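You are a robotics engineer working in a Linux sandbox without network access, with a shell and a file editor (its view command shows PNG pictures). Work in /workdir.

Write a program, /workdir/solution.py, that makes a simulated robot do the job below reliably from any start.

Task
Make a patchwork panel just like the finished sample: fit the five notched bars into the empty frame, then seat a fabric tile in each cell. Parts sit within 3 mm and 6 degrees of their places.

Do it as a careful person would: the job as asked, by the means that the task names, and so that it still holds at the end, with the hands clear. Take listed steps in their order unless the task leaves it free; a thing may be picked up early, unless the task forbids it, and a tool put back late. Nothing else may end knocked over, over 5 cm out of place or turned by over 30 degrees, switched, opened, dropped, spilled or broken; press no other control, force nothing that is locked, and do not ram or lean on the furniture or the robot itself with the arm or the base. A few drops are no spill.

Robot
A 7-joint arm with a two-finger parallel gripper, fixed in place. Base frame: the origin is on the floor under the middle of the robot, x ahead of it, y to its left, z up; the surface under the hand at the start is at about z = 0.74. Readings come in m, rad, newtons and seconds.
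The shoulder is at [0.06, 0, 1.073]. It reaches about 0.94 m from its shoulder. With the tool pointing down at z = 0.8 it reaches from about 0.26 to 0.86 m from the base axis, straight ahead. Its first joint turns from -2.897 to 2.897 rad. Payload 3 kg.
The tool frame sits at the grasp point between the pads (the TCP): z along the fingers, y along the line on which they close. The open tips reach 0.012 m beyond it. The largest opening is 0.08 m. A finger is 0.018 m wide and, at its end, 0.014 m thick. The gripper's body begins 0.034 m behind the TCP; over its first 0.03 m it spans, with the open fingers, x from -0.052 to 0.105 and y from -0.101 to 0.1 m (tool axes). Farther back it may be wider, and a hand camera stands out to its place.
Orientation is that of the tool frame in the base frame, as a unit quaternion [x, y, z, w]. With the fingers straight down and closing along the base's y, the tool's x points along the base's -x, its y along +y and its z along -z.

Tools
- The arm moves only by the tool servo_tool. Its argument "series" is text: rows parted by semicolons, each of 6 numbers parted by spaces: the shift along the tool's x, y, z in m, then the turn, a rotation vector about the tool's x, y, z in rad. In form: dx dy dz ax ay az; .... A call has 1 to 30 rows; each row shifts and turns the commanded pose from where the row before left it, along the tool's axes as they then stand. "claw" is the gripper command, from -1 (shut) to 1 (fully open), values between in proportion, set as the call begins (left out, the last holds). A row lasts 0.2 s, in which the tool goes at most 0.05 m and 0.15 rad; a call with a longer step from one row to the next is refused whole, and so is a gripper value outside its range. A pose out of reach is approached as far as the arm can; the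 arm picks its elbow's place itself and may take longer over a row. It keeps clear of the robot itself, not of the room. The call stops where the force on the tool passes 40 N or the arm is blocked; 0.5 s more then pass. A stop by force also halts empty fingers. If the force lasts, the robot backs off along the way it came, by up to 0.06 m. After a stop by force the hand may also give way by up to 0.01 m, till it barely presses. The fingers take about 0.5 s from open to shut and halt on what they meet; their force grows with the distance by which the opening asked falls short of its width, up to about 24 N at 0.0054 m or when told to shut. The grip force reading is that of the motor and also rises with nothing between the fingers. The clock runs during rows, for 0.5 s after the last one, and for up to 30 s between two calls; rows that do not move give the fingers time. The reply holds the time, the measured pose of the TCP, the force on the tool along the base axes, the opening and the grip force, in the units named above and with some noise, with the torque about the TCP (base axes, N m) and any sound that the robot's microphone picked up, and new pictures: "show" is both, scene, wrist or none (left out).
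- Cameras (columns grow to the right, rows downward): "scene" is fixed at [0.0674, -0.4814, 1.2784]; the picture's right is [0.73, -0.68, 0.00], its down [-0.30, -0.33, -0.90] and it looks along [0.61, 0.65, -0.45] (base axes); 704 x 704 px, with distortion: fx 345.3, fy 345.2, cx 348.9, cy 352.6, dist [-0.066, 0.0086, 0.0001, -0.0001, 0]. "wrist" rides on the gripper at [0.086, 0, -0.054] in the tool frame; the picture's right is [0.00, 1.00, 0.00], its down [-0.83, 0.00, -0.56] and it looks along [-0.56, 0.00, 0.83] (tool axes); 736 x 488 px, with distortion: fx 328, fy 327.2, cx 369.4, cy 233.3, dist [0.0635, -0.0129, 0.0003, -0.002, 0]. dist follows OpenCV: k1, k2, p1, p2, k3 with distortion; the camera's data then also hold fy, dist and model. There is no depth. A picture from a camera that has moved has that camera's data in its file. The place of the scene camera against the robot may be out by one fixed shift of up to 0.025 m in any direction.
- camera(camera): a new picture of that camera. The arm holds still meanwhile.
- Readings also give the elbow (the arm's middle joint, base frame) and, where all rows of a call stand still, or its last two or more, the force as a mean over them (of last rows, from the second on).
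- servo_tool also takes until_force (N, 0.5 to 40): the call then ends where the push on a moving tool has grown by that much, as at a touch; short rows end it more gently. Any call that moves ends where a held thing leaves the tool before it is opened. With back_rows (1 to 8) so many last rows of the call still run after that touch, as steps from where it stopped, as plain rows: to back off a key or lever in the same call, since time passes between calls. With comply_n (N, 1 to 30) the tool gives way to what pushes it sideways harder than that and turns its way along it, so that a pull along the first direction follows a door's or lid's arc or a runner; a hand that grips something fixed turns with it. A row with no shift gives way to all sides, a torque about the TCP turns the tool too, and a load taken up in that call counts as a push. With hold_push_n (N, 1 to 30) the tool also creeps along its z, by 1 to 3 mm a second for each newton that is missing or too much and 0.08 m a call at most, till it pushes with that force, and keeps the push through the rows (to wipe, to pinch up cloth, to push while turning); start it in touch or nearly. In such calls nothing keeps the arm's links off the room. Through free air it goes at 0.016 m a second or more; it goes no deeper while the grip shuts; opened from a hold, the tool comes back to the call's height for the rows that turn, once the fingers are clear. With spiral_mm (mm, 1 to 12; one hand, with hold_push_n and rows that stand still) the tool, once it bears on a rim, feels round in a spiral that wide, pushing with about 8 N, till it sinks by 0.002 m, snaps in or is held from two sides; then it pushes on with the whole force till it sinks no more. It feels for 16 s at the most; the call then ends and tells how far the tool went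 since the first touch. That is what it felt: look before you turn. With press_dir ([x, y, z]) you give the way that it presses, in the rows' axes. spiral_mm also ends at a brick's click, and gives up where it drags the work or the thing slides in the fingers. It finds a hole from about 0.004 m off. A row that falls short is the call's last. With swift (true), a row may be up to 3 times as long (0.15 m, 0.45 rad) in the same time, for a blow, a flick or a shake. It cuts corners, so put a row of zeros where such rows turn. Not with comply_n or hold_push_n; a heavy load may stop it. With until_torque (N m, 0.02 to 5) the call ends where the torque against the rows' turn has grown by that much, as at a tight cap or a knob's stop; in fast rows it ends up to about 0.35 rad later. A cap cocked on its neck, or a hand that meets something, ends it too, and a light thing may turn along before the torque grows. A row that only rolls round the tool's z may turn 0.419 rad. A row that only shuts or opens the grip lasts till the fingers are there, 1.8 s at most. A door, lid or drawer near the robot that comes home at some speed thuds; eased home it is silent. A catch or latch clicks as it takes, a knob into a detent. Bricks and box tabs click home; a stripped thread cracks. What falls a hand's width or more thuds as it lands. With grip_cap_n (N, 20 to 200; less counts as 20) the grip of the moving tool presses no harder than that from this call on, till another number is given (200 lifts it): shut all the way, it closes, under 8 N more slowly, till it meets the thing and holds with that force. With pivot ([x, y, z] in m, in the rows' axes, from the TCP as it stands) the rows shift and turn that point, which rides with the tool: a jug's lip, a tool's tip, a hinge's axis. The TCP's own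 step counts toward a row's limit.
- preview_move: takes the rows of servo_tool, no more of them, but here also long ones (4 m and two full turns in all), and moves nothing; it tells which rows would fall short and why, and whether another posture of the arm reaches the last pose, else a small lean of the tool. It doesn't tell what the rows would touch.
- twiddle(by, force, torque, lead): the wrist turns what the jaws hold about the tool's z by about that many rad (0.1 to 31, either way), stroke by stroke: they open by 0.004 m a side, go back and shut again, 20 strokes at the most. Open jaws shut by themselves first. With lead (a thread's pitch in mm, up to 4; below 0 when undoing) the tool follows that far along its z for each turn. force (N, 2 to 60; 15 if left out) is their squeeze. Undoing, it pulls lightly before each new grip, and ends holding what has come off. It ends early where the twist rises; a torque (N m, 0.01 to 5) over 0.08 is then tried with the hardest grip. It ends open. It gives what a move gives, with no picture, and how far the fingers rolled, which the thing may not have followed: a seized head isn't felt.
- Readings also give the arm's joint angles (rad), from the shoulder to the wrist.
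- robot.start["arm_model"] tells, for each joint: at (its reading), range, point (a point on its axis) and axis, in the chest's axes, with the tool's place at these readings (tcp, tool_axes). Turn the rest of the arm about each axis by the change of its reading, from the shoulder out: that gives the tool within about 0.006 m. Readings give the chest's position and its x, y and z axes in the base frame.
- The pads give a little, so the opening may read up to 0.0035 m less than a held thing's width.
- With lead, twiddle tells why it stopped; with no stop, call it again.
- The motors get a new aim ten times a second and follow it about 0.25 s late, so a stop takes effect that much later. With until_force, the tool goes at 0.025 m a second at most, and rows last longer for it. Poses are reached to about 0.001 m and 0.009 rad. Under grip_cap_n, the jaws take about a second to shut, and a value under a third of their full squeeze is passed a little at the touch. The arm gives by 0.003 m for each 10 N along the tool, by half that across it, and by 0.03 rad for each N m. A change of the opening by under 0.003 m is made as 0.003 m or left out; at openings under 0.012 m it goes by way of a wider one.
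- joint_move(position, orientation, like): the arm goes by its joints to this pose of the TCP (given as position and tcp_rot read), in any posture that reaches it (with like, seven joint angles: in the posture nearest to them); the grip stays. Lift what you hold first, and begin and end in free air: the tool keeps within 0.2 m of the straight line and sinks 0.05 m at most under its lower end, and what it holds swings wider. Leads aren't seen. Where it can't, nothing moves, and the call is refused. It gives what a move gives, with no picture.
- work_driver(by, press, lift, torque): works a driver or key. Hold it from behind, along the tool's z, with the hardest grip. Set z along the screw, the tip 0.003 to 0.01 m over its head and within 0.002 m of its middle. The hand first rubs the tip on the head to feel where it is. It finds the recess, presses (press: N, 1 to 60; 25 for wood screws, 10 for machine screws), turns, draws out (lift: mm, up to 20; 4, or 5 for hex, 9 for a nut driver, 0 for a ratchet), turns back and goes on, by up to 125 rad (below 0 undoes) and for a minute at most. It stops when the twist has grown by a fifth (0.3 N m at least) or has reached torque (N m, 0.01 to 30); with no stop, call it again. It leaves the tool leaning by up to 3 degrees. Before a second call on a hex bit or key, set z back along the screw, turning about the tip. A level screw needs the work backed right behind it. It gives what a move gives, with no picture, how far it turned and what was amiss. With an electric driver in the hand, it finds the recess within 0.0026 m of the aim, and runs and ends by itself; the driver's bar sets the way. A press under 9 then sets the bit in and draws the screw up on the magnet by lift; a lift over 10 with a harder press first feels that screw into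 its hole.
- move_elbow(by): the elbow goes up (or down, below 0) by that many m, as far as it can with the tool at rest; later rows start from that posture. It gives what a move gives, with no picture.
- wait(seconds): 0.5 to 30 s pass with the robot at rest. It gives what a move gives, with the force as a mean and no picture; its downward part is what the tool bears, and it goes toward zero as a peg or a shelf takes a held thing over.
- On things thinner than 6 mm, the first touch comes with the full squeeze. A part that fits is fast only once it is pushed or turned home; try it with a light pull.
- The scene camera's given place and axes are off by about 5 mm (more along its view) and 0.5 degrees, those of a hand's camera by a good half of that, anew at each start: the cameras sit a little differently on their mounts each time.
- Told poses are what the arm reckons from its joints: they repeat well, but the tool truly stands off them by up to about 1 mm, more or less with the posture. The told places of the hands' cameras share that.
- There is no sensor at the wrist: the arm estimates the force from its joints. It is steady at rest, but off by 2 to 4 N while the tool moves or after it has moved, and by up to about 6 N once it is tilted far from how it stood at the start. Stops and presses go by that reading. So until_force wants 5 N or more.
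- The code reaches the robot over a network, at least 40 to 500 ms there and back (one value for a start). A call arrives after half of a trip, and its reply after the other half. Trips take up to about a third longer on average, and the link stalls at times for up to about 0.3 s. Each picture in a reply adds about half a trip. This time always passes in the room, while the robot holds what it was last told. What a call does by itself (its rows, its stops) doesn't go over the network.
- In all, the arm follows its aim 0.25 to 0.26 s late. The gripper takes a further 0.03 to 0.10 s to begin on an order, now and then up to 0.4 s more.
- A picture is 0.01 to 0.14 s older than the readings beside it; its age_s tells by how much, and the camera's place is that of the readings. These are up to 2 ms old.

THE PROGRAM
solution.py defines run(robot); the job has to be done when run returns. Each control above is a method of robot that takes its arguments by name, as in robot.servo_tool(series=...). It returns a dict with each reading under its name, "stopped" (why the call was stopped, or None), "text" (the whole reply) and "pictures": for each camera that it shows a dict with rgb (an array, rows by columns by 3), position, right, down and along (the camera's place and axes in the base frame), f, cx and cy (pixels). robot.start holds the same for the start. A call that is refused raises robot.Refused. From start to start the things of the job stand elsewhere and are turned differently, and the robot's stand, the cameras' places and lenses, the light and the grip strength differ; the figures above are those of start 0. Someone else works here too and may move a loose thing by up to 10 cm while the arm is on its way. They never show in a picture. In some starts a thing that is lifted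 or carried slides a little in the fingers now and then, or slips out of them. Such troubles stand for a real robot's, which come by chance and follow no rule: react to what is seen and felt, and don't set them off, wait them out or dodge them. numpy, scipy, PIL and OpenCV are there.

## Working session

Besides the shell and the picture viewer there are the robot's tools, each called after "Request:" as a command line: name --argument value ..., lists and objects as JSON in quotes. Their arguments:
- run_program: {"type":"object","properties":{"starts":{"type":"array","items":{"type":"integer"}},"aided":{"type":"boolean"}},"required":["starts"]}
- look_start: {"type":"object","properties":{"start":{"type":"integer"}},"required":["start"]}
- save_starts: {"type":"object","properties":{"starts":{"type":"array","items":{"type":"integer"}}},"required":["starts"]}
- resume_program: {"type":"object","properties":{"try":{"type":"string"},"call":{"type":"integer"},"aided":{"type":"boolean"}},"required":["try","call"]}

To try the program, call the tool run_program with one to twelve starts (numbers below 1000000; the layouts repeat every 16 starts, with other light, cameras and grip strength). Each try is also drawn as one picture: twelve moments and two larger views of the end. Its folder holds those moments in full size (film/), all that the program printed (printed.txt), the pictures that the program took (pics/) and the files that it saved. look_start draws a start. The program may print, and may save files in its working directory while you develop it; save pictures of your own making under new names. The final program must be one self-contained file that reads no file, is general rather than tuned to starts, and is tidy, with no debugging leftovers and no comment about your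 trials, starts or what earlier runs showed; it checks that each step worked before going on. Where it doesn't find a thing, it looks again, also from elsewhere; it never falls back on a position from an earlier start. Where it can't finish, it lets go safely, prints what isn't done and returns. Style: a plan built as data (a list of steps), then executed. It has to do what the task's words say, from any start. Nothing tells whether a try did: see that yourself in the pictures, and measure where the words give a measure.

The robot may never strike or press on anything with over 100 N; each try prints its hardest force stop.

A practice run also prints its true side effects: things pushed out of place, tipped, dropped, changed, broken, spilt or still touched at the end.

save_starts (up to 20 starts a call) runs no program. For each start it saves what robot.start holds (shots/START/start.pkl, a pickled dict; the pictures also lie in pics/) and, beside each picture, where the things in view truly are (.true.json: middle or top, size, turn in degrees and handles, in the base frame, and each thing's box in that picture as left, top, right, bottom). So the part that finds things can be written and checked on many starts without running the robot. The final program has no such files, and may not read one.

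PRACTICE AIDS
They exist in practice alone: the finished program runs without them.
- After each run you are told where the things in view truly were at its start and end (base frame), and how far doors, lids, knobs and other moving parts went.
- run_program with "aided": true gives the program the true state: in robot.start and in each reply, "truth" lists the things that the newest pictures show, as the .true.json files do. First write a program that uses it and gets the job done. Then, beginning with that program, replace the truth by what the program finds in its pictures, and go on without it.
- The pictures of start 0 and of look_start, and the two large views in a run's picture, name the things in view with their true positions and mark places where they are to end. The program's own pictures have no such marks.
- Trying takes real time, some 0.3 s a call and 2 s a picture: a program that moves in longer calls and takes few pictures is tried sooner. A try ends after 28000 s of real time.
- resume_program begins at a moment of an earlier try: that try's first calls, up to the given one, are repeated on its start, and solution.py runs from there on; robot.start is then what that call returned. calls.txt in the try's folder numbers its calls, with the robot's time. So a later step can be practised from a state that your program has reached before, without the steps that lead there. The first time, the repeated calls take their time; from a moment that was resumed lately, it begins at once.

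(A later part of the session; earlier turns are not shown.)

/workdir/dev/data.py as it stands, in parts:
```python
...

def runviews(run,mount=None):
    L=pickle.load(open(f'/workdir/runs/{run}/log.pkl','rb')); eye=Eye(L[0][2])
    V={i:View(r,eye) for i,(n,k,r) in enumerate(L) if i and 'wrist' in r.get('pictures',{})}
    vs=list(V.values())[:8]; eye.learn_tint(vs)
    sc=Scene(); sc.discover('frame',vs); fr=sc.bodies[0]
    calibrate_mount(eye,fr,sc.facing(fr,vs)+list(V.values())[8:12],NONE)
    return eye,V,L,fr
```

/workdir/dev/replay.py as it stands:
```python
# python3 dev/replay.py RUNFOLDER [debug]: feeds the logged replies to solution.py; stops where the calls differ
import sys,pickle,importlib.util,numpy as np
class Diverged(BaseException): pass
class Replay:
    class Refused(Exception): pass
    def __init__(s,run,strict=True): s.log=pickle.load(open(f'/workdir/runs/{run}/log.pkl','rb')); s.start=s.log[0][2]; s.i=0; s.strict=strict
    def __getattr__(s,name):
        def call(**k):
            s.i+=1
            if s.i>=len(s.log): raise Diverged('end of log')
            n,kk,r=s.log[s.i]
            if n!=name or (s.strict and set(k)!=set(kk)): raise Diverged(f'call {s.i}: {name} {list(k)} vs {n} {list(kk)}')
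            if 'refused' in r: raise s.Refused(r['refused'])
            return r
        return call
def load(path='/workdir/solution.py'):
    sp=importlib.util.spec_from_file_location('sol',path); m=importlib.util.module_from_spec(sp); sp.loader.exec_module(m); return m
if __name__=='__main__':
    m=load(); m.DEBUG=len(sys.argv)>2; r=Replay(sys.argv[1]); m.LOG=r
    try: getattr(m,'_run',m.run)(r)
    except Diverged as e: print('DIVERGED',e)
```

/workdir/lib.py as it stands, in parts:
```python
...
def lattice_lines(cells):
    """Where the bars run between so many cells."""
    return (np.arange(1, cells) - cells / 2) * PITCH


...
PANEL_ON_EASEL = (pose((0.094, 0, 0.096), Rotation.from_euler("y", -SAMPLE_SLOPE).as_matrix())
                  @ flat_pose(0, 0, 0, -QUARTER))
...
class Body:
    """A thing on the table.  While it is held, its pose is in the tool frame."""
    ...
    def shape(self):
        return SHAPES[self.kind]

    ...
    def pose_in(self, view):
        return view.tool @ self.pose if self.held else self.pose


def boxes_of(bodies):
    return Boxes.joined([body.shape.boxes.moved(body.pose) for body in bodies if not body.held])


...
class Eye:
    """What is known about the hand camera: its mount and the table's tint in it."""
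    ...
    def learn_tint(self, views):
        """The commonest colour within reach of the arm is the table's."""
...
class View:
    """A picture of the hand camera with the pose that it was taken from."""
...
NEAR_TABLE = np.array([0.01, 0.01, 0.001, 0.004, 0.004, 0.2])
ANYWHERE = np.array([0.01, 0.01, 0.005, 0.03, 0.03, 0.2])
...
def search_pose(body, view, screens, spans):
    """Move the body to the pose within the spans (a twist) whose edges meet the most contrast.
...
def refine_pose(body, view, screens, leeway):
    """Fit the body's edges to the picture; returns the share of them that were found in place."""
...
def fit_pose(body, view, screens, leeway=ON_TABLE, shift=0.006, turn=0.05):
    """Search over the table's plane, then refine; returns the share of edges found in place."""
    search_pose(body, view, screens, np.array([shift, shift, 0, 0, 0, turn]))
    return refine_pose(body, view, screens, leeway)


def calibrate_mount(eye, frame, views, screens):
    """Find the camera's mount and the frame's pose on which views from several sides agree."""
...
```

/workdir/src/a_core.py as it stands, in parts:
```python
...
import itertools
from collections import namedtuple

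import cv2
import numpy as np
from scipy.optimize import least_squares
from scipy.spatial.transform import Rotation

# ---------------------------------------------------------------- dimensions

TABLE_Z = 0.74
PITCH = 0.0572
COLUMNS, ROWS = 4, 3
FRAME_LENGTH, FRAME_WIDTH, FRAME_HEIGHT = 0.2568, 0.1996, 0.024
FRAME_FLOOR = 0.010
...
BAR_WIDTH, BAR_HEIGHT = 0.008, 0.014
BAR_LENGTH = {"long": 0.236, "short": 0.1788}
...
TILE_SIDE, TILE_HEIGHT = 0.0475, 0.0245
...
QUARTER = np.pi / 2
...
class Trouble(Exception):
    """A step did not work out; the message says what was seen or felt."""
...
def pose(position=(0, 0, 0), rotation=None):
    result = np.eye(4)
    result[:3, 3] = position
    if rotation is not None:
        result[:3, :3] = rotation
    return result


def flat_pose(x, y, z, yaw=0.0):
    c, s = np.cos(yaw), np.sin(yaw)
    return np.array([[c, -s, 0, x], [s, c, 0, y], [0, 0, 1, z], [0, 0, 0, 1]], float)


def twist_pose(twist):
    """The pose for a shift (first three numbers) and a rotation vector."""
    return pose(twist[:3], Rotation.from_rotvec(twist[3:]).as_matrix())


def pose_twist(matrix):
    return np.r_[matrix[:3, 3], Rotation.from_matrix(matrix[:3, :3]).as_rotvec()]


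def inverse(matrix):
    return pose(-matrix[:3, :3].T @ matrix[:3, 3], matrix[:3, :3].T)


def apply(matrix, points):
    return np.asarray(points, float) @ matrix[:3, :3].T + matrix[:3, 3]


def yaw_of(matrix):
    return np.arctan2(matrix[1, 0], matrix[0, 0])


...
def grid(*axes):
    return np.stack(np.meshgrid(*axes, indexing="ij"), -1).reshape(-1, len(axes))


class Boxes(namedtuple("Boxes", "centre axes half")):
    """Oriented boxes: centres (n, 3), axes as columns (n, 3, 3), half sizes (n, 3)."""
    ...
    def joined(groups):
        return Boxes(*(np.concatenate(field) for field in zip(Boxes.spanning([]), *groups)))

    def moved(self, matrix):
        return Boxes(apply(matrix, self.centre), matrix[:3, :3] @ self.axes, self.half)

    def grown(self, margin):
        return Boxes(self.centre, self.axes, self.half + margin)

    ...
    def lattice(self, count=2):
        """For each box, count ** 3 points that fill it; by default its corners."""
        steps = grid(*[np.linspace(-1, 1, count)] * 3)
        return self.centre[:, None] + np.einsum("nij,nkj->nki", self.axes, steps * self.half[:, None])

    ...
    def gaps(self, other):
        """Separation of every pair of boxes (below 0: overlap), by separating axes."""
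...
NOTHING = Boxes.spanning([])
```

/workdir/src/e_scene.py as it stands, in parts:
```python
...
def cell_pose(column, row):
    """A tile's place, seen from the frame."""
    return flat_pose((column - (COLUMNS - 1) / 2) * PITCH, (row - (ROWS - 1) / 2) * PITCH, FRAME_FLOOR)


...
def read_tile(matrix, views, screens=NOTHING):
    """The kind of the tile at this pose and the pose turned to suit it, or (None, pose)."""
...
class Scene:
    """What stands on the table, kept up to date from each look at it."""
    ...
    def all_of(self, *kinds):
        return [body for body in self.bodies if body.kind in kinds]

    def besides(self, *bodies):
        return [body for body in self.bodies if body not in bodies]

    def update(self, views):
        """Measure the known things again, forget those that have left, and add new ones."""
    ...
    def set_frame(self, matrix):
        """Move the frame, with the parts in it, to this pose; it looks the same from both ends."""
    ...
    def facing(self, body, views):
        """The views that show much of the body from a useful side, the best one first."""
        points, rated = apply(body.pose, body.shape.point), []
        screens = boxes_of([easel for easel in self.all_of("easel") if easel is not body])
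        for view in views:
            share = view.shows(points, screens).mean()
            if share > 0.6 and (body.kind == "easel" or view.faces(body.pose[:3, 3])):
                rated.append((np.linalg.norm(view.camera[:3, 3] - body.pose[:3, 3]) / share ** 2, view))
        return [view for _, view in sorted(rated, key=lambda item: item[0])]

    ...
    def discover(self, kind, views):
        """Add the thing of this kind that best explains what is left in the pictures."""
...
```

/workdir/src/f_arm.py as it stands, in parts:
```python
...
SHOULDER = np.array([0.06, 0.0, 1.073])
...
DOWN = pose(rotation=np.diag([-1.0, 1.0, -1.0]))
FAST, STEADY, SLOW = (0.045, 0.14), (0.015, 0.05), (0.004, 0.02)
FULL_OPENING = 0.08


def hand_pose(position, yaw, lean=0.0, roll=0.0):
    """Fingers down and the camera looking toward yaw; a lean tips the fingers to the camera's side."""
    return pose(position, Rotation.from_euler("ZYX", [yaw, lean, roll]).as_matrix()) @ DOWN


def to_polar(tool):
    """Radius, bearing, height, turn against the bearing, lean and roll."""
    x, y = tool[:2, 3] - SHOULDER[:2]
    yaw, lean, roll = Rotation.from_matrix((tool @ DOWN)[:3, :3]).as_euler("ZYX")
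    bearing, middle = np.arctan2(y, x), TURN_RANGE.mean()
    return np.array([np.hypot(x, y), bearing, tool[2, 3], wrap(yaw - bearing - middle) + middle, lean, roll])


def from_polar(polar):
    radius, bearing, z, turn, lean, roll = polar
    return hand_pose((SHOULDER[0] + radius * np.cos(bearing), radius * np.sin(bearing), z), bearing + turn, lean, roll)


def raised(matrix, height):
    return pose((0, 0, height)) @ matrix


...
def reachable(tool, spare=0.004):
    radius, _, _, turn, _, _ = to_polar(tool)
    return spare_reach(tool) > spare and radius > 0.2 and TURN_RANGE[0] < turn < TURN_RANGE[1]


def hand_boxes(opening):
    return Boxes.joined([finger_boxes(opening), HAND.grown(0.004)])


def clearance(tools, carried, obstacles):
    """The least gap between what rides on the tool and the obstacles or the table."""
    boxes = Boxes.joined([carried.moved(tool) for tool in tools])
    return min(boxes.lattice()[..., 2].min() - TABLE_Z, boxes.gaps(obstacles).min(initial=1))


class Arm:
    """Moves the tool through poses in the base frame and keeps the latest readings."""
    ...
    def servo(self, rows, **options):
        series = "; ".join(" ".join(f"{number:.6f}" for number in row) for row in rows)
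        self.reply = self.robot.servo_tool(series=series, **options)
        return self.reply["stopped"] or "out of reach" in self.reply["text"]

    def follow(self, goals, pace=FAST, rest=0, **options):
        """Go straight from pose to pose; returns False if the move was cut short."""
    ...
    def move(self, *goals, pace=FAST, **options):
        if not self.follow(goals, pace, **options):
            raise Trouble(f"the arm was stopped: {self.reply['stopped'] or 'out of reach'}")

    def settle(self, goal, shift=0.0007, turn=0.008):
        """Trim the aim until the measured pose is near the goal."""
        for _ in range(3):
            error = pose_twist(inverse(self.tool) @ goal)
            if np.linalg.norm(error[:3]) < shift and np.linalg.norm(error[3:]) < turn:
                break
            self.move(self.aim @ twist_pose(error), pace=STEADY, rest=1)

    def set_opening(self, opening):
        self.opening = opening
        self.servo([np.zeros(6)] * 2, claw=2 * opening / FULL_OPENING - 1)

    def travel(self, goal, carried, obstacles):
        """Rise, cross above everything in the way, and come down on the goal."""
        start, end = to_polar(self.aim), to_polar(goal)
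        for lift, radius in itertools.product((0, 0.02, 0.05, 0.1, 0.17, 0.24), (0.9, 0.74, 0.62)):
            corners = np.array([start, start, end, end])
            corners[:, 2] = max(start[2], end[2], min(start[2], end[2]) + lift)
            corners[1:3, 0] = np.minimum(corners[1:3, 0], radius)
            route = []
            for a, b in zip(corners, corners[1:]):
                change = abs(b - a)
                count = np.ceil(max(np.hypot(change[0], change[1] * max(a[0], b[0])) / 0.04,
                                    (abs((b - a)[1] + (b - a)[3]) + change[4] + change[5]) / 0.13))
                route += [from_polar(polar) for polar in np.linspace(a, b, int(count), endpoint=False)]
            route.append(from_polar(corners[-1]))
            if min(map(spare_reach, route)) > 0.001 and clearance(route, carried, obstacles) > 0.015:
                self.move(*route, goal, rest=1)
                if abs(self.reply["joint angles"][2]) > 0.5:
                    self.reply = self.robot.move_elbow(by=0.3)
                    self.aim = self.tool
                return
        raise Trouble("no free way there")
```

```bash
cd /workdir && git init -q 2>/dev/null; cat > .gitignore <<'E'
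runs
shots
start*
__pycache__
E
git add -A >/dev/null 2>&1; git commit -qm "before worker" 2>&1 | tail -1
rm src/g_work.py
cat > src/g_grips.py <<'E'
# --------------------------------------------------------------------- grips

# A way to take a part: the tool's pose seen from the part, how far the jaws open
# for it, and the turn about the vertical that the closing jaws give the part.
Grip = namedtuple("Grip", "pose opening swing")
HOVER = 0.05


def grip_width(part):
    return BAR_WIDTH if part.is_bar else TILE_SIDE


def release_opening(part):
    return grip_width(part) + (0.01 if part.is_bar else 0.0055)


def turns(count):
    return [flat_pose(0, 0, 0, 2 * np.pi * k / count) for k in range(count)]


def symmetries(kind):
    """The turns after which a part looks as before."""
    return turns(2 if kind in BAR_LENGTH else 1 if kind == "two-colour" else 4)


def fitting_grips(part):
    """Upright grips, by which the part can go straight into the frame."""
    place = {"long": (0, 0, 0.015), "short": (-0.005, 0, 0.015)}.get(part.kind, (0, 0, 0.028))
    return [Grip(turn @ hand_pose(place, 0), grip_width(part) + room, 0.0)
            for room in (0.016, 0.008) for turn in turns(2 if part.is_bar else 4)]


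def fetching_grips(part):
    """Grips for a part that lies far off or hemmed in, the least awkward first."""
    places = np.linspace(-1, 1, 15) * (BAR_LENGTH[part.kind] / 2 - 0.012) if part.is_bar else [0]
    swings = (0, 12, -12, 24, -24, 36, -36, 48, -48) if part.is_bar else (0, 15, -15)
    options = sorted(itertools.product(places, np.radians([0, 12, -12, 22, -22, 32, 42]), np.radians(swings)),
                     key=lambda option: 10 * abs(option[0]) + abs(option[1]) + 4 * abs(option[2]))
    for place, lean, swing in options:
        height = 0.012 * np.cos(lean) + 0.009 * abs(np.sin(lean)) + (0.002 if part.is_bar else 0.005)
        opening = min(grip_width(part) + 0.016 + 0.04 * abs(swing), FULL_OPENING)
        for turn in turns(2 if part.is_bar else 4):
            yield Grip(turn @ hand_pose((place, 0, height), swing, lean), opening, swing)


def swung(part, grip, share=1.0):
    """Where the part lies once the jaws have turned it."""
    pivot = pose(grip.pose[:3, 3])
    return part.pose @ pivot @ flat_pose(0, 0, 0, share * grip.swing) @ inverse(pivot)


def can_take(part, grip, obstacles):
    tool = part.pose @ grip.pose
    if not (reachable(tool) and reachable(raised(tool, HOVER))):
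        return False
    if clearance([raised(tool, height) for height in (0, 0.02, HOVER)], hand_boxes(grip.opening), obstacles) < 0.0015:
        return False
    return not grip.swing or all(part.shape.boxes.moved(swung(part, grip, share)).gaps(obstacles).min(initial=1) > 0.002
                                 for share in np.linspace(0.1, 1, 10))


def release_height(part, tool, obstacles):
    """How far above the tool's pose the fingers have room to open."""
    boxes = hand_boxes(release_opening(part))
    return next((height for height in np.arange(0, 0.03, 0.0005)
                 if clearance([raised(tool, height)], boxes, obstacles) > 0.0008), 0.03)


def misfit(part, actual, wanted):
    """How far the part's corners are off: sideways at the most, and the height of each."""
    corners = part.shape.boxes.lattice().reshape(-1, 3)
    offsets = apply(actual, corners) - apply(wanted, corners)
    return np.hypot(offsets[:, 0], offsets[:, 1]).max(), offsets[:, 2]


E
cat > src/h_work.py <<'E'
# ---------------------------------------------------------------------- work

# Poses that show the sample and the whole table: radius, bearing, height, turn, lean.
SURVEY = [(0.47, 38, 1.01, 0, 26), (0.47, 2, 1.01, 0, 26), (0.55, 2, 1.07, 0, -22), (0.47, -34, 1.01, 0, 26),
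          (0.67, -32, 1.01, 180, 30), (0.67, -10, 1.01, 180, 30), (0.67, 14, 1.01, 180, 30), (0.67, 38, 1.01, 180, 30)]
MOUTH = FRAME_HEIGHT - FRAME_FLOOR + 0.003


class Worker:
    """The eye, the arm and what they know of the table."""

    def __init__(self, robot):
        self.robot, self.arm, self.eye, self.scene = robot, Arm(robot), Eye(robot.start), Scene()
        self.held = None
        self.stock = Counter(("easel", "frame"))

    @property
    def frame(self):
        frames = self.scene.all_of("frame")
        if not frames:
            raise Trouble("the frame is not in sight")
        return frames[0]

    def obstacles(self, *left_out):
        return boxes_of(self.scene.besides(*left_out))

    def carried(self):
        load = [self.held.shape.boxes.moved(self.held.pose)] if self.held else []
        return Boxes.joined([hand_boxes(self.arm.width), *load])

    def travel(self, goal):
        self.arm.travel(goal, self.carried(), self.obstacles())

    def effort(self, goal, start=None):
        start = self.arm.aim if start is None else start
        change = to_polar(goal) - to_polar(start)
        return abs(change[1] + change[3]) + np.linalg.norm(goal[:3, 3] - start[:3, 3]) / 0.3

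    # ---- looking

    def picture(self):
        self.arm.servo([np.zeros(6)], show="wrist")
        return View(self.arm.reply, self.eye)

    def survey(self):
        views = []
        for radius, bearing, z, turn, lean in SURVEY:
            self.travel(from_polar([radius, np.radians(bearing), z, np.radians(turn), np.radians(lean), 0]))
            views.append(self.picture())
        return views

    def lookouts(self, point, height):
        """Free poses from which the camera, this far above the point, looks down on it."""
        obstacles = self.obstacles()
        for yaw, lean in itertools.product(np.radians(np.arange(0, 360, 30)), np.radians([15, 30])):
            tool = hand_pose(point, yaw, lean)
            camera = tool @ self.eye.mount
            sight = camera[:3, :3] @ (0, -0.1, 1)
            tool[:3, 3] += point + sight * height / sight[2] - camera[:3, 3]
            if reachable(tool, 0.02) and clearance([tool], self.carried(), obstacles) > 0.02:
                yield tool

    def calibrate(self, views):
        """Look at the frame from all round, to learn how the camera sits on the hand."""
        tools = sorted(self.lookouts(self.frame.pose[:3, 3], 0.19), key=lambda tool: -to_polar(tool)[3])
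        views = self.scene.facing(self.frame, views)
        for index in np.linspace(0, len(tools) - 1, min(4, len(tools))).round().astype(int):
            self.travel(tools[index])
            views.append(self.picture())
        calibrate_mount(self.eye, self.frame, views, self.obstacles(self.frame))
        return views

    def explore(self):
        """Find everything on the table."""
        views = self.survey()
        self.eye.learn_tint(views)
        self.scene.bodies.clear()
        for kind in ("easel", "frame"):
            if not self.scene.discover(kind, views):
                raise Trouble(f"the {kind} was not found")
        views = list(dict.fromkeys(views + self.calibrate(views)))
        self.scene.bodies.clear()
        self.scene.update(views)

    def read_sample(self):
        """Returns {(column, row): (kind of tile, its seat in the frame)}."""
        easel, pattern = self.scene.all_of("easel")[0], {}
        for distance, aside in ((0.27, 0), (0.33, 0.05), (0.33, -0.05)):
            self.travel(easel.pose @ hand_pose((0.09 - distance, aside, 0.24), 0, -np.radians(25)))
            view = self.picture()
            fit_pose(easel, view, NOTHING, ANYWHERE / 2, 0.012)
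            panel = easel.pose @ PANEL_ON_EASEL
            for cell in itertools.product(range(COLUMNS), range(ROWS)):
                kind, matrix = read_tile(panel @ cell_pose(*cell), [view])
                if kind:
                    pattern.setdefault(cell, (kind, inverse(panel) @ matrix))
            if len(pattern) == COLUMNS * ROWS:
                return pattern
        raise Trouble("the sample could not be read")

    def missing(self):
        return self.stock - Counter(body.kind for body in self.scene.bodies)

    def take_stock(self, spot):
        """While anything is missing, look for it: round the spot first, then all over the table."""
        if self.missing():
            for tool in sorted(self.lookouts(np.r_[spot, TABLE_Z], 0.27), key=self.effort)[:1]:
                self.travel(tool)
                self.scene.update([self.picture()])
        if self.missing():
            self.scene.update(self.survey())

    def measure_held(self, view):
        """Find where the part sits in the fingers now."""
        part, others = self.held, self.obstacles()
        axes, start = abs(part.pose[:3, :3].T), part.pose
        leeway = np.r_[axes @ (0.005, 0.001, 0.002), axes @ (0.004, 0.05, 0.01)]
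        trials = []
        for slide, tip in itertools.product((0, -0.008, 0.008), (0, -0.1, 0.1, -0.2, 0.2)):
            part.pose = twist_pose(np.array([slide, 0, 0, 0, tip, 0])) @ start
            evidence = search_pose(part, view, others, np.r_[axes @ (0.005, 0.0005, 0.004), axes @ (0, 0.05, 0)])
            trials.append((evidence, refine_pose(part, view, others, leeway), part.pose))
            if trials[0][1] > 0.8:
                break
        _, share, part.pose = max(trials, key=lambda trial: trial[0] * trial[1])
        if share < 0.55:
            part.pose = start
            raise Trouble("the part could not be made out in the fingers")

    def measure_frame(self, view):
        frame, screens = Body("frame", self.frame.pose), self.obstacles(self.frame)
        if self.held:
            screens = Boxes.joined([screens, self.held.shape.boxes.moved(self.held.pose_in(view)).grown(0.001)])
        if fit_pose(frame, view, screens, NEAR_TABLE, shift=0.004, turn=0.02) < 0.5:
            self.scene.bodies.remove(self.frame)
            raise Trouble("the frame is not where it was")
        self.scene.set_frame(frame.pose)

    def sight(self, seat):
        """Measure the held part and the frame in one picture; returns the part's pose and its seat's."""
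        view = self.picture()
        self.measure_held(view)
        self.measure_frame(view)
        return self.held.pose_in(view), self.frame.pose @ seat

    # ---- handling

    def holding(self):
        return self.held is not None and self.arm.opening == 0 and self.arm.width > grip_width(self.held) - 0.004

    def pick(self, part, grip):
        """Take the part and lift it."""
        arm = self.arm
        self.travel(raised(part.pose @ grip.pose, HOVER + 0.01))
        arm.set_opening(grip.opening)
        view = self.picture()
        self.scene.update([view])
        if part not in self.scene.bodies or part.last_view is not view:
            self.scene.bodies = self.scene.besides(part)
            raise Trouble("the part is not where it was")
        if not can_take(part, grip, self.obstacles(part)):
            raise Trouble("there is no room for the fingers")
        arm.move(raised(part.pose @ grip.pose, 0.024), rest=1)
        arm.settle(raised(part.pose @ grip.pose, 0.024))
        arm.move(raised(arm.aim, -0.024), pace=SLOW, until_force=10)
        arm.set_opening(0)
        if abs(arm.width - grip_width(part)) > 0.003:
            arm.set_opening(grip.opening)
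            raise Trouble("the fingers did not close on the part")
        part.pose, part.held, self.held = inverse(part.pose @ grip.pose) @ swung(part, grip), True, part
        arm.move(raised(arm.aim, 0.012), pace=SLOW)
        arm.move(raised(arm.aim, HOVER - 0.012), pace=STEADY)
        self.measure_held(self.picture())

    def let_go(self, opening):
        """Open the fingers and rise clear of the part; returns it."""
        part, self.held = self.held, None
        part.pose, part.held = self.arm.tool @ part.pose, False
        self.arm.set_opening(opening)
        self.arm.move(raised(self.arm.aim, 0.012), pace=SLOW)
        self.arm.move(raised(self.arm.aim, HOVER), pace=STEADY)
        return part

    def parking_places(self):
        """Free places for the held part within easy reach, the handiest first."""
        part, obstacles = self.held, self.obstacles()
        heading = yaw_of(self.arm.aim @ part.pose)
        places = [flat_pose(x, y, TABLE_Z, heading + turn)
                  for x, y, turn in grid(np.arange(0.36, 0.8, 0.025), np.arange(-0.42, 0.43, 0.025), np.radians(np.arange(-90, 91, 30)))
                  if 0.36 < np.hypot(x - SHOULDER[0], y) < 0.72]
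        for place in sorted(places, key=lambda place: self.effort(place @ inverse(part.pose))):
            if self.can_park(place, obstacles):
                yield place

    def can_park(self, place, obstacles):
        part, tool = self.held, place @ inverse(self.held.pose)
        boxes = part.shape.boxes.moved(place)
        return (boxes.lattice()[..., 0].min() > 0.3 and reachable(tool) and boxes.gaps(obstacles).min(initial=1) > 0.028
                and hand_boxes(grip_width(part) + 0.016).moved(tool).gaps(obstacles).min(initial=1) > 0.008)

    def park(self):
        """Set the held part down on a free spot of the table."""
        part, arm = self.held, self.arm
        for _ in range(3):
            place = next(self.parking_places(), None)
            if place is None:
                break
            self.travel(raised(place @ inverse(part.pose), HOVER))
            view = self.picture()
            self.scene.update([view])
            self.measure_held(view)
            if self.can_park(place, self.obstacles()):
                tool = place @ inverse(part.pose)
                arm.move(raised(tool, 0.008), pace=STEADY)
                arm.follow([raised(tool, -0.002)], TOUCH, until_force=6)
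                self.let_go(grip_width(part) + 0.016).pose = place
                return
        raise Trouble("there is no free spot for the part")

    def ways_in(self, part, seat):
        """The grips and turns of the seat by which the part can be fitted from where it lies, the best first."""
        obstacles, ways = self.obstacles(part), []
        for grip in fitting_grips(part):
            if can_take(part, grip, obstacles):
                for turn in symmetries(part.kind):
                    start, end = part.pose @ grip.pose, self.frame.pose @ seat @ turn @ grip.pose
                    if reachable(end):
                        cost = (500 * release_height(part, end, obstacles) - 500 * (grip.opening - grip_width(part))
                                + self.effort(start) + self.effort(end, start))
                        ways.append((cost, grip, seat @ turn))
        return sorted(ways, key=lambda way: way[0])

    def fetch(self, part):
        """Bring a part that is out of upright reach, or hemmed in, to a free spot."""
        obstacles = self.obstacles(part)
        grip = next((grip for grip in fetching_grips(part) if can_take(part, grip, obstacles)), None)
        if grip is None:
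            raise Trouble("the part cannot be reached")
        self.pick(part, grip)
        self.park()

    def line_up(self, seat):
        """Bring the held part to just above its seat."""
        arm = self.arm
        for gain in (1, 0.7, 0.6, 0.5):
            actual, wanted = self.sight(seat)
            aside, heights = misfit(self.held, actual, raised(wanted, MOUTH))
            if aside < 0.0006 and abs(heights).max() < 0.002:
                break
            step = pose_twist(inverse(actual) @ raised(wanted, MOUTH))
            arm.move(arm.aim @ self.held.pose @ twist_pose(gain * step) @ inverse(self.held.pose),
                     pace=STEADY if gain == 1 else SLOW)

    def insert(self, seat):
        """Lower the held part into its seat as far as the fingers can follow, and let go."""
        part, arm = self.held, self.arm
        self.travel(raised(self.frame.pose @ seat @ inverse(part.pose), HOVER - FRAME_FLOOR))
        for _ in range(4):
            self.line_up(seat)
            tool = self.frame.pose @ seat @ inverse(part.pose)
            height = release_height(part, tool, self.obstacles())
            arm.follow([raised(arm.aim, tool[2, 3] + height - arm.tool[2, 3])], TOUCH, until_force=8)
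            if not self.holding():
                raise Trouble("the part has slipped out")
            aside, heights = misfit(part, *self.sight(seat))
            if aside < 0.003 and heights.max() < height + 0.003:
                self.let_go(release_opening(part)).seat = seat
                self.scene.set_frame(self.frame.pose)
                return
            arm.move(raised(arm.aim, MOUTH + 0.002 - heights.min()), pace=SLOW)
        raise Trouble("the part does not go in")

    def seated(self, part):
        """Look whether the part sits in its seat."""
        view = self.picture()
        self.measure_frame(view)
        seen, others = Body(part.kind, part.pose), self.obstacles(part)
        search_pose(seen, view, others, np.array([0.002, 0.002, 0.006, 0.03, 0.03, 0.02]))
        share = refine_pose(seen, view, others, ANYWHERE)
        aside, heights = misfit(part, seen.pose, part.pose)
        return share > 0.55 and aside < 0.003 and heights.max() < 0.003

    def recover(self):
        """After trouble: get the hand free, and find whatever has gone astray."""
        spot = self.arm.tool[:2, 3]
        if self.held and not self.holding():
            self.scene.bodies, self.held = self.scene.besides(self.held), None
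        self.arm.rise(self.carried(), self.obstacles())
        if self.held:
            self.park()
        self.take_stock(spot)

    def fit(self, kind, seat):
        """Put a part of this kind into this seat of the frame."""
        loose = [part for part in self.scene.all_of(kind) if part.seat is None]
        if not loose:
            raise Trouble("no such part is in sight")
        part = min(loose, key=lambda part: np.hypot(*(part.xy - SHOULDER[:2])))
        ways = self.ways_in(part, seat)
        if not ways:
            self.fetch(part)
            ways = self.ways_in(part, seat)
        if not ways:
            raise Trouble("the part cannot be brought to its seat")
        _, grip, seat = ways[0]
        self.pick(part, grip)
        self.insert(seat)
        if not self.seated(part):
            print("NOT SEATED")


E
cat > src/i_plan.py <<'E'
# ---------------------------------------------------------------------- plan

Step = namedtuple("Step", "name kind seat")
ATTEMPTS = 5


def make_plan(pattern):
    """Long bars, short bars across them, then the tiles, in an order that leaves the fingers room."""
    plan = [Step(f"long bar {n}", "long", flat_pose(0, y, FRAME_FLOOR))
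            for n, y in enumerate(lattice_lines(ROWS), 1)]
    plan += [Step(f"short bar {n}", "short", flat_pose(x, 0, FRAME_FLOOR, QUARTER))
             for n, x in enumerate(lattice_lines(COLUMNS), 1)]
    for column, row in sorted(pattern, key=lambda cell: (cell[1] % 2, cell[0] % 2)):
        kind, seat = pattern[column, row]
        plan.append(Step(f"{kind} tile in row {row + 1}, column {column + 1}", kind, seat))
    return plan


def persist(worker, name, action, *arguments):
    """Do the action, and after any trouble set things straight and try again."""
    for attempt in range(ATTEMPTS):
        try:
            if attempt:
                worker.recover()
            return action(*arguments)
        except Trouble as trouble:
            print(f"{name}: {trouble}")
    raise Trouble(f"gave up on: {name}")


def run(robot):
    worker = Worker(robot)
    persist(worker, "finding the parts", worker.explore)
    plan = make_plan(persist(worker, "reading the sample", worker.read_sample))
    worker.stock.update(step.kind for step in plan)
    for step in plan:
        persist(worker, step.name, worker.fit, step.kind, step.seat)
    worker.travel(min(worker.lookouts(worker.frame.pose[:3, 3], 0.25), key=worker.effort))
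    worker.picture()
E
python3 - <<'E'
p='src/a_core.py'; s=open(p).read()
s=s.replace("from collections import namedtuple","from collections import Counter, namedtuple")
open(p,'w').write(s)
p='src/f_arm.py'; s=open(p).read()
s=s.replace("FAST, STEADY, SLOW = (0.045, 0.14), (0.015, 0.05), (0.004, 0.02)","FAST, STEADY, SLOW, TOUCH = (0.045, 0.14), (0.015, 0.05), (0.004, 0.02), (0.002, 0.02)")
s=s.replace('''    def travel(self, goal, carried, obstacles):
        """Rise, cross above everything in the way, and come down on the goal."""
''','''    def rise(self, carried, obstacles):
        """Go straight up until what rides on the tool is clear of everything."""
        height = next((height for height in np.arange(0, 0.2, 0.005)
                       if clearance([raised(self.aim, height)], carried, obstacles) > MARGIN), 0)
        if height:
            self.move(raised(self.aim, height), pace=SLOW)

    def travel(self, goal, carried, obstacles):
        """Rise, cross above everything in the way, and come down on the goal."""
        self.rise(carried, obstacles)
        margin = np.clip(clearance([goal], carried, obstacles) - 0.001, 0, MARGIN)
''')
s=s.replace("clearance(route, carried, obstacles) > 0.015:","clearance(route, carried, obstacles) > margin:")
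s=s.replace("FULL_OPENING = 0.08\n","FULL_OPENING = 0.08\nMARGIN = 0.013\n")
open(p,'w').write(s)
p='src/e_scene.py'; s=open(p).read()
import re
s='\n'.join(l for l in s.split('\n') if 'DEBUG' not in l)
s=s.replace("if share > 0.6 and (body.kind","if share > 0.5 and (body.kind")
s=s.rstrip('\n')+'\n\n\n'
open(p,'w').write(s)
E
cat > dev/hook.py <<'E'


# ---- development logging (not part of the final program)
import pickle as _pickle, traceback as _tb, time as _time
_run = run
_lines = []
_depth = [0]
def _show(m):
    return '[%.1f %.1f %.1f | %.0f %.0f %.0f]' % tuple(pose_twist(m) * 1000)
def _short(a):
    if isinstance(a, Body): return '%s(%.3f %.3f %.3f %.0f)' % (a.kind, *a.pose[:3, 3], np.degrees(yaw_of(a.pose)))
    if isinstance(a, Grip): return 'grip(%s o%.0f s%.0f l%.0f)' % (np.round(a.pose[:3, 3] * 1000), a.opening * 1000, np.degrees(a.swing), np.degrees(np.arccos(-a.pose[2, 2])))
    if isinstance(a, (str, bool, np.bool_)): return str(a)
    if isinstance(a, float): return '%.2f' % a
    return ''
def note(*a):
    _lines.append('%4d %s%s' % (getattr(LOG, 'i', None) or len(LOG) - 1, ' ' * _depth[0], ' '.join(map(str, a))))
    if ECHO: _print(_lines[-1])
ECHO = False
_print = print
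def print(*a):
    note('!!', *a)
    if not ECHO: _print(*a)
def _wrap(owner, name, after=None, before=True):
    f = owner[name] if isinstance(owner, dict) else getattr(owner, name, None)
    if f is None: return
    def g(*a, **k):
        if before: note(name, *filter(None, map(_short, a)))
        _depth[0] += 1
        try: r = f(*a, **k)
        finally: _depth[0] -= 1
        if after:
            t = after(r, *a)
            if t: note(name, '->', t)
        return r
    if isinstance(owner, dict): owner[name] = g
    else: setattr(owner, name, g)
for _n in ('fit', 'fetch', 'pick', 'park', 'insert', 'let_go', 'recover', 'take_stock', 'survey', 'explore', 'press', 'inspect'): _wrap(Worker, _n)
_shares = []
_wrap(globals(), 'refine_pose', lambda r, *a: _shares.append((r, a[0])), False)
_wrap(Worker, 'sight', lambda r, w, *a: '%.2f %.2f %s hand %s F%s' % (_shares[-2][0], _shares[-1][0], _show(inverse(r[1]) @ r[0]), _show(inverse(w._took) @ w.held.pose), w.arm.reply['force']), False)
def _took(r, w, *a):
    if getattr(w, '_part', None) is not w.held or w._call != w._picks: w._took, w._part, w._call = w.held.pose, w.held, w._picks; return '%.2f w%.1f %s' % (_shares[-1][0], w.arm.width * 1000, _show(inverse(w._nominal) @ w.held.pose))
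_wrap(Worker, 'measure_held', _took, False)
_pick = Worker.pick
def _pick2(w, part, grip):
    w._picks = getattr(w, '_picks', 0) + 1; w._nominal = inverse(part.pose @ grip.pose) @ swung(part, grip)
    return _pick(w, part, grip)
Worker.pick = _pick2
_wrap(Worker, 'seated', lambda r, w, p, *a: '%s %.2f %s' % (r, _shares[-1][0], _show(inverse(p.pose) @ _shares[-1][1].pose)), False)
_update = Scene.update
def _update2(s, views):
    old = list(s.bodies); _update(s, views)
    gone, new = [b for b in old if b not in s.bodies], [b for b in s.bodies if b not in old]
    if gone or new: note('update gone', *map(_short, gone), 'new', *map(_short, new))
Scene.update = _update2
class _Logged:
    def __init__(s, robot):
        s._r = robot; s.start = robot.start; s.Refused = robot.Refused; s.log = [("start", {}, robot.start)]
    def __getattr__(s, name):
        def call(**k):
            try: r = getattr(s._r, name)(**k)
            except s._r.Refused as e:
                s.log.append((name, k, {"refused": str(e)})); raise
            s.log.append((name, k, r))
            if r['stopped']: note('STOP', r['stopped'][:110], r['force'], r['gripper_width'])
            return r
        return call
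def _pack(log):
    out = []
    for n, k, r in log:
        if r.get('pictures'):
            r = dict(r, pictures={c: dict(p, rgb=cv2.imencode('.png', np.asarray(p['rgb']), [cv2.IMWRITE_PNG_COMPRESSION, 1])[1].tobytes()) for c, p in r['pictures'].items()})
        out.append((n, k, r))
    return out
def run(robot):
    global LOG
    logged = _Logged(robot); LOG = logged.log; t0 = _time.process_time()
    try: _run(logged)
    except Exception: print(_tb.format_exc()[-600:])
    finally:
        note('END clock', LOG[-1][2].get('clock'), 'cpu %.0f' % (_time.process_time() - t0))
        open('trace.txt', 'w').write('\n'.join(_lines) + '\n'); _pickle.dump(_pack(logged.log), open("log.pkl", "wb"))
E
python3 - <<'E'
p='dev/replay.py'; s=open(p).read()
s=s.replace("class Diverged","""import cv2
def loadlog(run):
    L=pickle.load(open(f'/workdir/runs/{run}/log.pkl','rb'))
    for n,k,r in L:
        for p in r.get('pictures',{}).values():
            if isinstance(p['rgb'],bytes): p['rgb']=cv2.imdecode(np.frombuffer(p['rgb'],'u1'),1)
    return L
class Diverged""",1).replace("s.log=pickle.load(open(f'/workdir/runs/{run}/log.pkl','rb'))","s.log=loadlog(run)").replace("m.DEBUG=len(sys.argv)>2;","m.ECHO=True;")
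open(p,'w').write(s)
p='dev/data.py'; s=open(p).read()
s=s.replace("""def runviews(run,mount=None):
    L=pickle.load(open(f'/workdir/runs/{run}/log.pkl','rb')); eye""","""from replay import loadlog
def runviews(run,mount=None):
    L=loadlog(run); eye""")
open(p,'w').write(s)
E
dev/build.sh dev/hook.py
cat > dev/t7.py <<'E'
# which grips the planner picks, on the true layouts
import sys,time; sys.path.insert(0,'dev')
from data import *
for s in range(16,32):
    eye,V,T=survey(s); B=[]
    for t in T:
        n=t['name']; k='long' if 'long' in n else 'short' if 'short' in n else 'red' if 'tile' in n else 'frame' if 'empty' in n else None
        if k and not any(np.hypot(*(b.xy-t['centre'][:2]))<.01 for b in B): B.append(Body(k,flat_pose(*t['centre'][:2],.755 if k in BAR_LENGTH and t['centre'][2]>.76 else .74,np.radians(t['yaw']))))
    sc=Scene(); sc.discover('easel',V[1:]); sc.discover('rack',V[1:]); B+=sc.bodies
    o=[]; t0=time.time()
    for b in B:
        if b.kind in ('frame','easel','rack'): continue
        ob=boxes_of([c for c in B if c is not b])
        if any(can_take(b,g,ob) for g in fitting_grips(b)): continue
        g=next((g for g in fetching_grips(b) if can_take(b,g,ob)),None)
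        o.append('%s r%.3f '%(b.kind,np.hypot(*(b.xy-(.06,0))))+('NONE' if g is None else 'x%.0f s%.0f l%.0f t%.0f'%(g.pose[0,3]*1000,np.degrees(g.swing),np.degrees(to_polar(b.pose@g.pose)[4]),np.degrees(to_polar(b.pose@g.pose)[3]))))
    fr=[b for b in B if b.kind=='frame'][0]
    print(s%16,[b.kind for b in sc.bodies],'frame r%.3f'%np.hypot(*(fr.xy-(.06,0))),' | '.join(o),'%.1fs'%(time.time()-t0))
E
python3 dev/t7.py
```

```text
bash: line 78: git: command not found
0 ['rack'] frame r0.613 long r0.739 x15 s0 l0 t-18 | red r0.814 x0 s0 l12 t171 0.0s
1 ['easel', 'rack'] frame r0.575 long r0.809 x15 s0 l0 t186 | red r0.857 NONE 0.0s
2 ['rack'] frame r0.672 long r0.637 x-15 s0 l0 t153 | red r0.820 x0 s0 l12 t196 0.0s
3 ['rack'] frame r0.613 long r0.803 x-76 s0 l0 t-99 | red r0.807 x0 s0 l12 t127 | red r0.830 x0 s0 l-22 t31 0.0s
4 ['rack'] frame r0.600 long r0.800 x15 s0 l0 t59 | long r0.867 NONE | red r0.869 x0 s0 l42 t145 0.3s
5 ['rack'] frame r0.610 long r0.867 x-91 s-36 l-22 t41 | red r0.823 x0 s0 l12 t183 0.2s
6 ['rack'] frame r0.507 long r0.879 NONE | red r0.813 x0 s0 l12 t188 | red r0.824 x0 s0 l12 t164 0.2s
7 ['rack'] frame r0.581 long r0.885 x-91 s-24 l-22 t40 | red r0.849 x0 s0 l22 t175 0.1s
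8 ['easel', 'rack'] frame r0.577 long r0.809 x15 s0 l-12 t73 | red r0.831 x0 s0 l-22 t26 | red r0.871 NONE 0.0s
9 [] frame r0.623 long r0.803 x0 s0 l-12 t68 | long r0.875 NONE 0.2s
10 ['rack'] frame r0.615 long r0.863 x91 s0 l-22 t65 | long r0.830 x0 s0 l-22 t58 | red r0.851 x0 s0 l22 t168 0.0s
11 ['rack'] frame r0.622 long r0.869 NONE | long r0.455 x-15 s0 l0 t145 | red r0.859 x0 s-15 l32 t186 0.4s
12 ['rack'] frame r0.418 red r0.828 x0 s0 l12 t183 | red r0.845 x0 s0 l22 t160 0.0s
13 ['rack'] frame r0.569  0.0s
14 ['rack'] frame r0.667 red r0.834 x0 s0 l22 t195 | red r0.855 x0 s0 l22 t175 0.0s
15 ['rack'] frame r0.680 short r0.847 x11 s0 l-22 t40 | short r0.822 x0 s0 l-12 t37 0.0s
```

Request:
run_program --starts '[0,18,29]'

```text
start 0: the program ran to its end; ended at 80 s after 31 calls; force stops 0; side effects: none; picture: runs/012_start0/film.png
truly, at the start (base frame, m): empty panel frame middle [0.671, 0.052, 0.752], turned -84.0 degrees; long lattice bar middle [0.767, 0.216, 0.747], turned -1.0 degrees; long lattice bar middle [0.724, 0.381, 0.762], turned -92.0 degrees; short lattice bar middle [0.684, 0.383, 0.762], turned -92.0 degrees; short lattice bar middle [0.644, 0.384, 0.762], turned -92.0 degrees; short lattice bar middle [0.604, 0.386, 0.762], turned -92.0 degrees; red fabric tile middle [0.512, -0.323, 0.752], turned -147.0 degrees; two-colour fabric tile middle [0.483, -0.127, 0.752], turned 163.0 degrees; two-colour fabric tile middle [0.648, -0.149, 0.752], turned 127.0 degrees; red fabric tile middle [0.537, -0.215, 0.752], turned -29.0 degrees; yellow fabric tile middle [0.408, 0.3, 0.752], turned 22.0 degrees; blue fabric tile middle [0.865, -0.121, 0.752], turned -108.0 degrees; blue fabric tile middle [0.43, 0.406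, 0.752], turned -1.0 degrees; yellow fabric tile middle [0.338, -0.085, 0.752], turned -165.0 degrees; red fabric tile middle [0.468, -0.011, 0.752], turned -57.0 degrees; two-colour fabric tile middle [0.502, 0.194, 0.752], turned 130.0 degrees
truly, at the end (base frame, m): empty panel frame middle [0.671, 0.052, 0.752], turned -84.0 degrees; long lattice bar middle [0.767, 0.216, 0.747], turned -1.0 degrees; long lattice bar middle [0.724, 0.381, 0.762], turned -92.0 degrees; short lattice bar middle [0.684, 0.383, 0.762], turned -92.0 degrees; short lattice bar middle [0.644, 0.384, 0.762], turned -92.0 degrees; short lattice bar middle [0.604, 0.386, 0.762], turned -92.0 degrees; red fabric tile middle [0.512, -0.323, 0.752], turned -147.0 degrees; two-colour fabric tile middle [0.483, -0.127, 0.752], turned 163.0 degrees; two-colour fabric tile middle [0.648, -0.149, 0.752], turned 127.0 degrees; red fabric tile middle [0.537, -0.215, 0.752], turned -29.0 degrees; yellow fabric tile middle [0.408, 0.3, 0.752], turned 22.0 degrees; blue fabric tile middle [0.865, -0.121, 0.752], turned -108.0 degrees; blue fabric tile middle [0.43, 0.406, 0.752], turned -1.0 degrees; yellow fabric tile middle [0.338, -0.085, 0.752], turned -165.0 degrees; red fabric tile middle [0.468, -0.011, 0.752], turned -57.0 degrees; two-colour fabric tile middle [0.502, 0.194, 0.752], turned 130.0 degrees
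long bar 1: there is no room for the fingers
long bar 1: the part cannot be reached
long bar 1: the part cannot be reached
long bar 1: the part cannot be reached
long bar 1: the part cannot be reached
Traceback (most recent call last):
  File "solution.py", line 1421, in run
    try: _run(logged)
         ~~~~^^^^^^^^
  File "solution.py", line 1340, in run
    persist(worker, step.name, worker.fit, step.kind, step.seat)
    ~~~~~~~^^^^^^^^^^^^^^^^^^^^^^^^^^^^^^^^^^^^^^^^^^^^^^^^^^^^^
  File "solution.py", line 1331, in persist
    raise Trouble(f"gave up on: {name}")
<run_path>.Trouble: gave up on: long bar 1

start 18: the program ran to its end; ended at 95 s after 34 calls; force stops 0; side effects: none; picture: runs/012_start18/film.png
truly, at the start (base frame, m): empty panel frame middle [0.71, 0.17, 0.752], turned -90.0 degrees; long lattice bar middle [0.608, 0.325, 0.747], turned 4.0 degrees; long lattice bar middle [0.566, 0.602, 0.747], turned -7.0 degrees; short lattice bar middle [0.723, 0.445, 0.762], turned -95.0 degrees; short lattice bar middle [0.684, 0.448, 0.762], turned -95.0 degrees; short lattice bar middle [0.644, 0.452, 0.762], turned -95.0 degrees; red fabric tile middle [0.648, -0.033, 0.752], turned -145.0 degrees; two-colour fabric tile middle [0.758, -0.135, 0.752], turned -109.0 degrees; two-colour fabric tile middle [0.611, -0.149, 0.752], turned -84.0 degrees; red fabric tile middle [0.871, -0.119, 0.752], turned -82.0 degrees; yellow fabric tile middle [0.542, 0.416, 0.752], turned 65.0 degrees; blue fabric tile middle [0.438, 0.056, 0.752], turned -168.0 degrees; blue fabric tile middle [0.545, 0.094, 0.752], turned -6.0 degrees; yellow fabric tile middle [0.589, -0.248, 0.752], turned 101.0 degrees; red fabric tile middle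 [0.778, -0.269, 0.752], turned 56.0 degrees; two-colour fabric tile middle [0.511, -0.074, 0.752], turned -91.0 degrees
truly, at the end (base frame, m): empty panel frame middle [0.71, 0.17, 0.752], turned -90.0 degrees; long lattice bar middle [0.608, 0.325, 0.747], turned 4.0 degrees; long lattice bar middle [0.566, 0.602, 0.747], turned -7.0 degrees; short lattice bar middle [0.723, 0.445, 0.762], turned -95.0 degrees; short lattice bar middle [0.684, 0.448, 0.762], turned -95.0 degrees; short lattice bar middle [0.644, 0.452, 0.762], turned -95.0 degrees; yellow fabric tile middle [0.542, 0.416, 0.752], turned 65.0 degrees; blue fabric tile middle [0.438, 0.056, 0.752], turned -168.0 degrees; blue fabric tile middle [0.545, 0.094, 0.752], turned -6.0 degrees; red fabric tile middle [0.867, 0.299, 0.752], turned 121.0 degrees; lattice bar rest middle [0.723, 0.445, 0.75], turned -95.0 degrees; finished sample middle [0.989, 0.105, 0.838], turned -92.0 degrees
long bar 1: there is no room for the fingers
long bar 1: the part cannot be reached
long bar 1: the part cannot be reached
long bar 1: the part cannot be reached
long bar 1: the part cannot be reached
Traceback (most recent call last):
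  File "solution.py", line 1421, in run
    try: _run(logged)
         ~~~~^^^^^^^^
  File "solution.py", line 1340, in run
    persist(worker, step.name, worker.fit, step.kind, step.seat)
    ~~~~~~~^^^^^^^^^^^^^^^^^^^^^^^^^^^^^^^^^^^^^^^^^^^^^^^^^^^^^
  File "solution.py", line 1331, in persist
    raise Trouble(f"gave up on: {name}")
<run_path>.Trouble: gave up on: long bar 1

start 29: the program ran to its end; ended at 335 s after 177 calls; force stops 0; side effects: none; picture: runs/012_start29/film.png
truly, at the start (base frame, m): empty panel frame middle [0.628, 0.028, 0.752], turned 162.0 degrees; long lattice bar middle [0.74, 0.322, 0.762], turned -85.0 degrees; long lattice bar middle [0.701, 0.318, 0.762], turned -85.0 degrees; short lattice bar middle [0.661, 0.315, 0.762], turned -85.0 degrees; short lattice bar middle [0.621, 0.311, 0.762], turned -85.0 degrees; short lattice bar middle [0.581, 0.308, 0.762], turned -85.0 degrees; red fabric tile middle [0.779, -0.233, 0.752], turned -57.0 degrees; two-colour fabric tile middle [0.664, -0.171, 0.752], turned -122.0 degrees; two-colour fabric tile middle [0.566, -0.206, 0.752], turned -96.0 degrees; red fabric tile middle [0.695, -0.297, 0.752], turned 122.0 degrees; yellow fabric tile middle [0.385, 0.383, 0.752], turned 32.0 degrees; blue fabric tile middle [0.692, -0.403, 0.752], turned -5.0 degrees; blue fabric tile middle [0.604, 0.48, 0.752], turned 116.0 degrees; yellow fabric tile middle [0.41, -0.354, 0.752], turned 98.0 degrees; red fabric tile middle [0.611, -0.352, 0.752], turned 54.0 degrees; two-colour fabric tile middle [0.615, -0.278, 0.752], turned -87.0 degrees
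truly, at the end (base frame, m): empty panel frame middle [0.628, 0.028, 0.752], turned 162.0 degrees; long lattice bar middle [0.509, -0.095, 0.747], turned -18.0 degrees; long lattice bar middle [0.635, 0.006, 0.765], turned -17.0 degrees; short lattice bar middle [0.661, 0.315, 0.762], turned -85.0 degrees; short lattice bar middle [0.621, 0.311, 0.762], turned -85.0 degrees; short lattice bar middle [0.581, 0.308, 0.762], turned -85.0 degrees; red fabric tile middle [0.779, -0.233, 0.752], turned -57.0 degrees; two-colour fabric tile middle [0.664, -0.171, 0.752], turned -122.0 degrees; two-colour fabric tile middle [0.566, -0.206, 0.752], turned -96.0 degrees; red fabric tile middle [0.695, -0.297, 0.752], turned 122.0 degrees; yellow fabric tile middle [0.385, 0.383, 0.752], turned 32.0 degrees; blue fabric tile middle [0.692, -0.403, 0.752], turned -5.0 degrees; blue fabric tile middle [0.604, 0.48, 0.752], turned 116.0 degrees; yellow fabric tile middle [0.41, -0.354, 0.752], turned 98.0 degrees; red fabric tile middle [0.611, -0.352, 0.752], turned 54.0 degrees; two-colour fabric tile middle [0.615, -0.278, 0.752], turned -87.0 degrees
long bar 1: the frame is not where it was
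long bar 1: the part does not go in
long bar 1: there is no room for the fingers
long bar 1: the part cannot be reached
long bar 1: the part cannot be reached
Traceback (most recent call last):
  File "solution.py", line 1421, in run
    try: _run(logged)
         ~~~~^^^^^^^^
  File "solution.py", line 1340, in run
    persist(worker, step.name, worker.fit, step.kind, step.seat)
    ~~~~~~~^^^^^^^^^^^^^^^^^^^^^^^^^^^^^^^^^^^^^^^^^^^^^^^^^^^^^
  File "solution.py", line 1331, in persist
    raise Trouble(f"gave up on: {name}")
<run_path>.Trouble: gave up on: long bar 1
```

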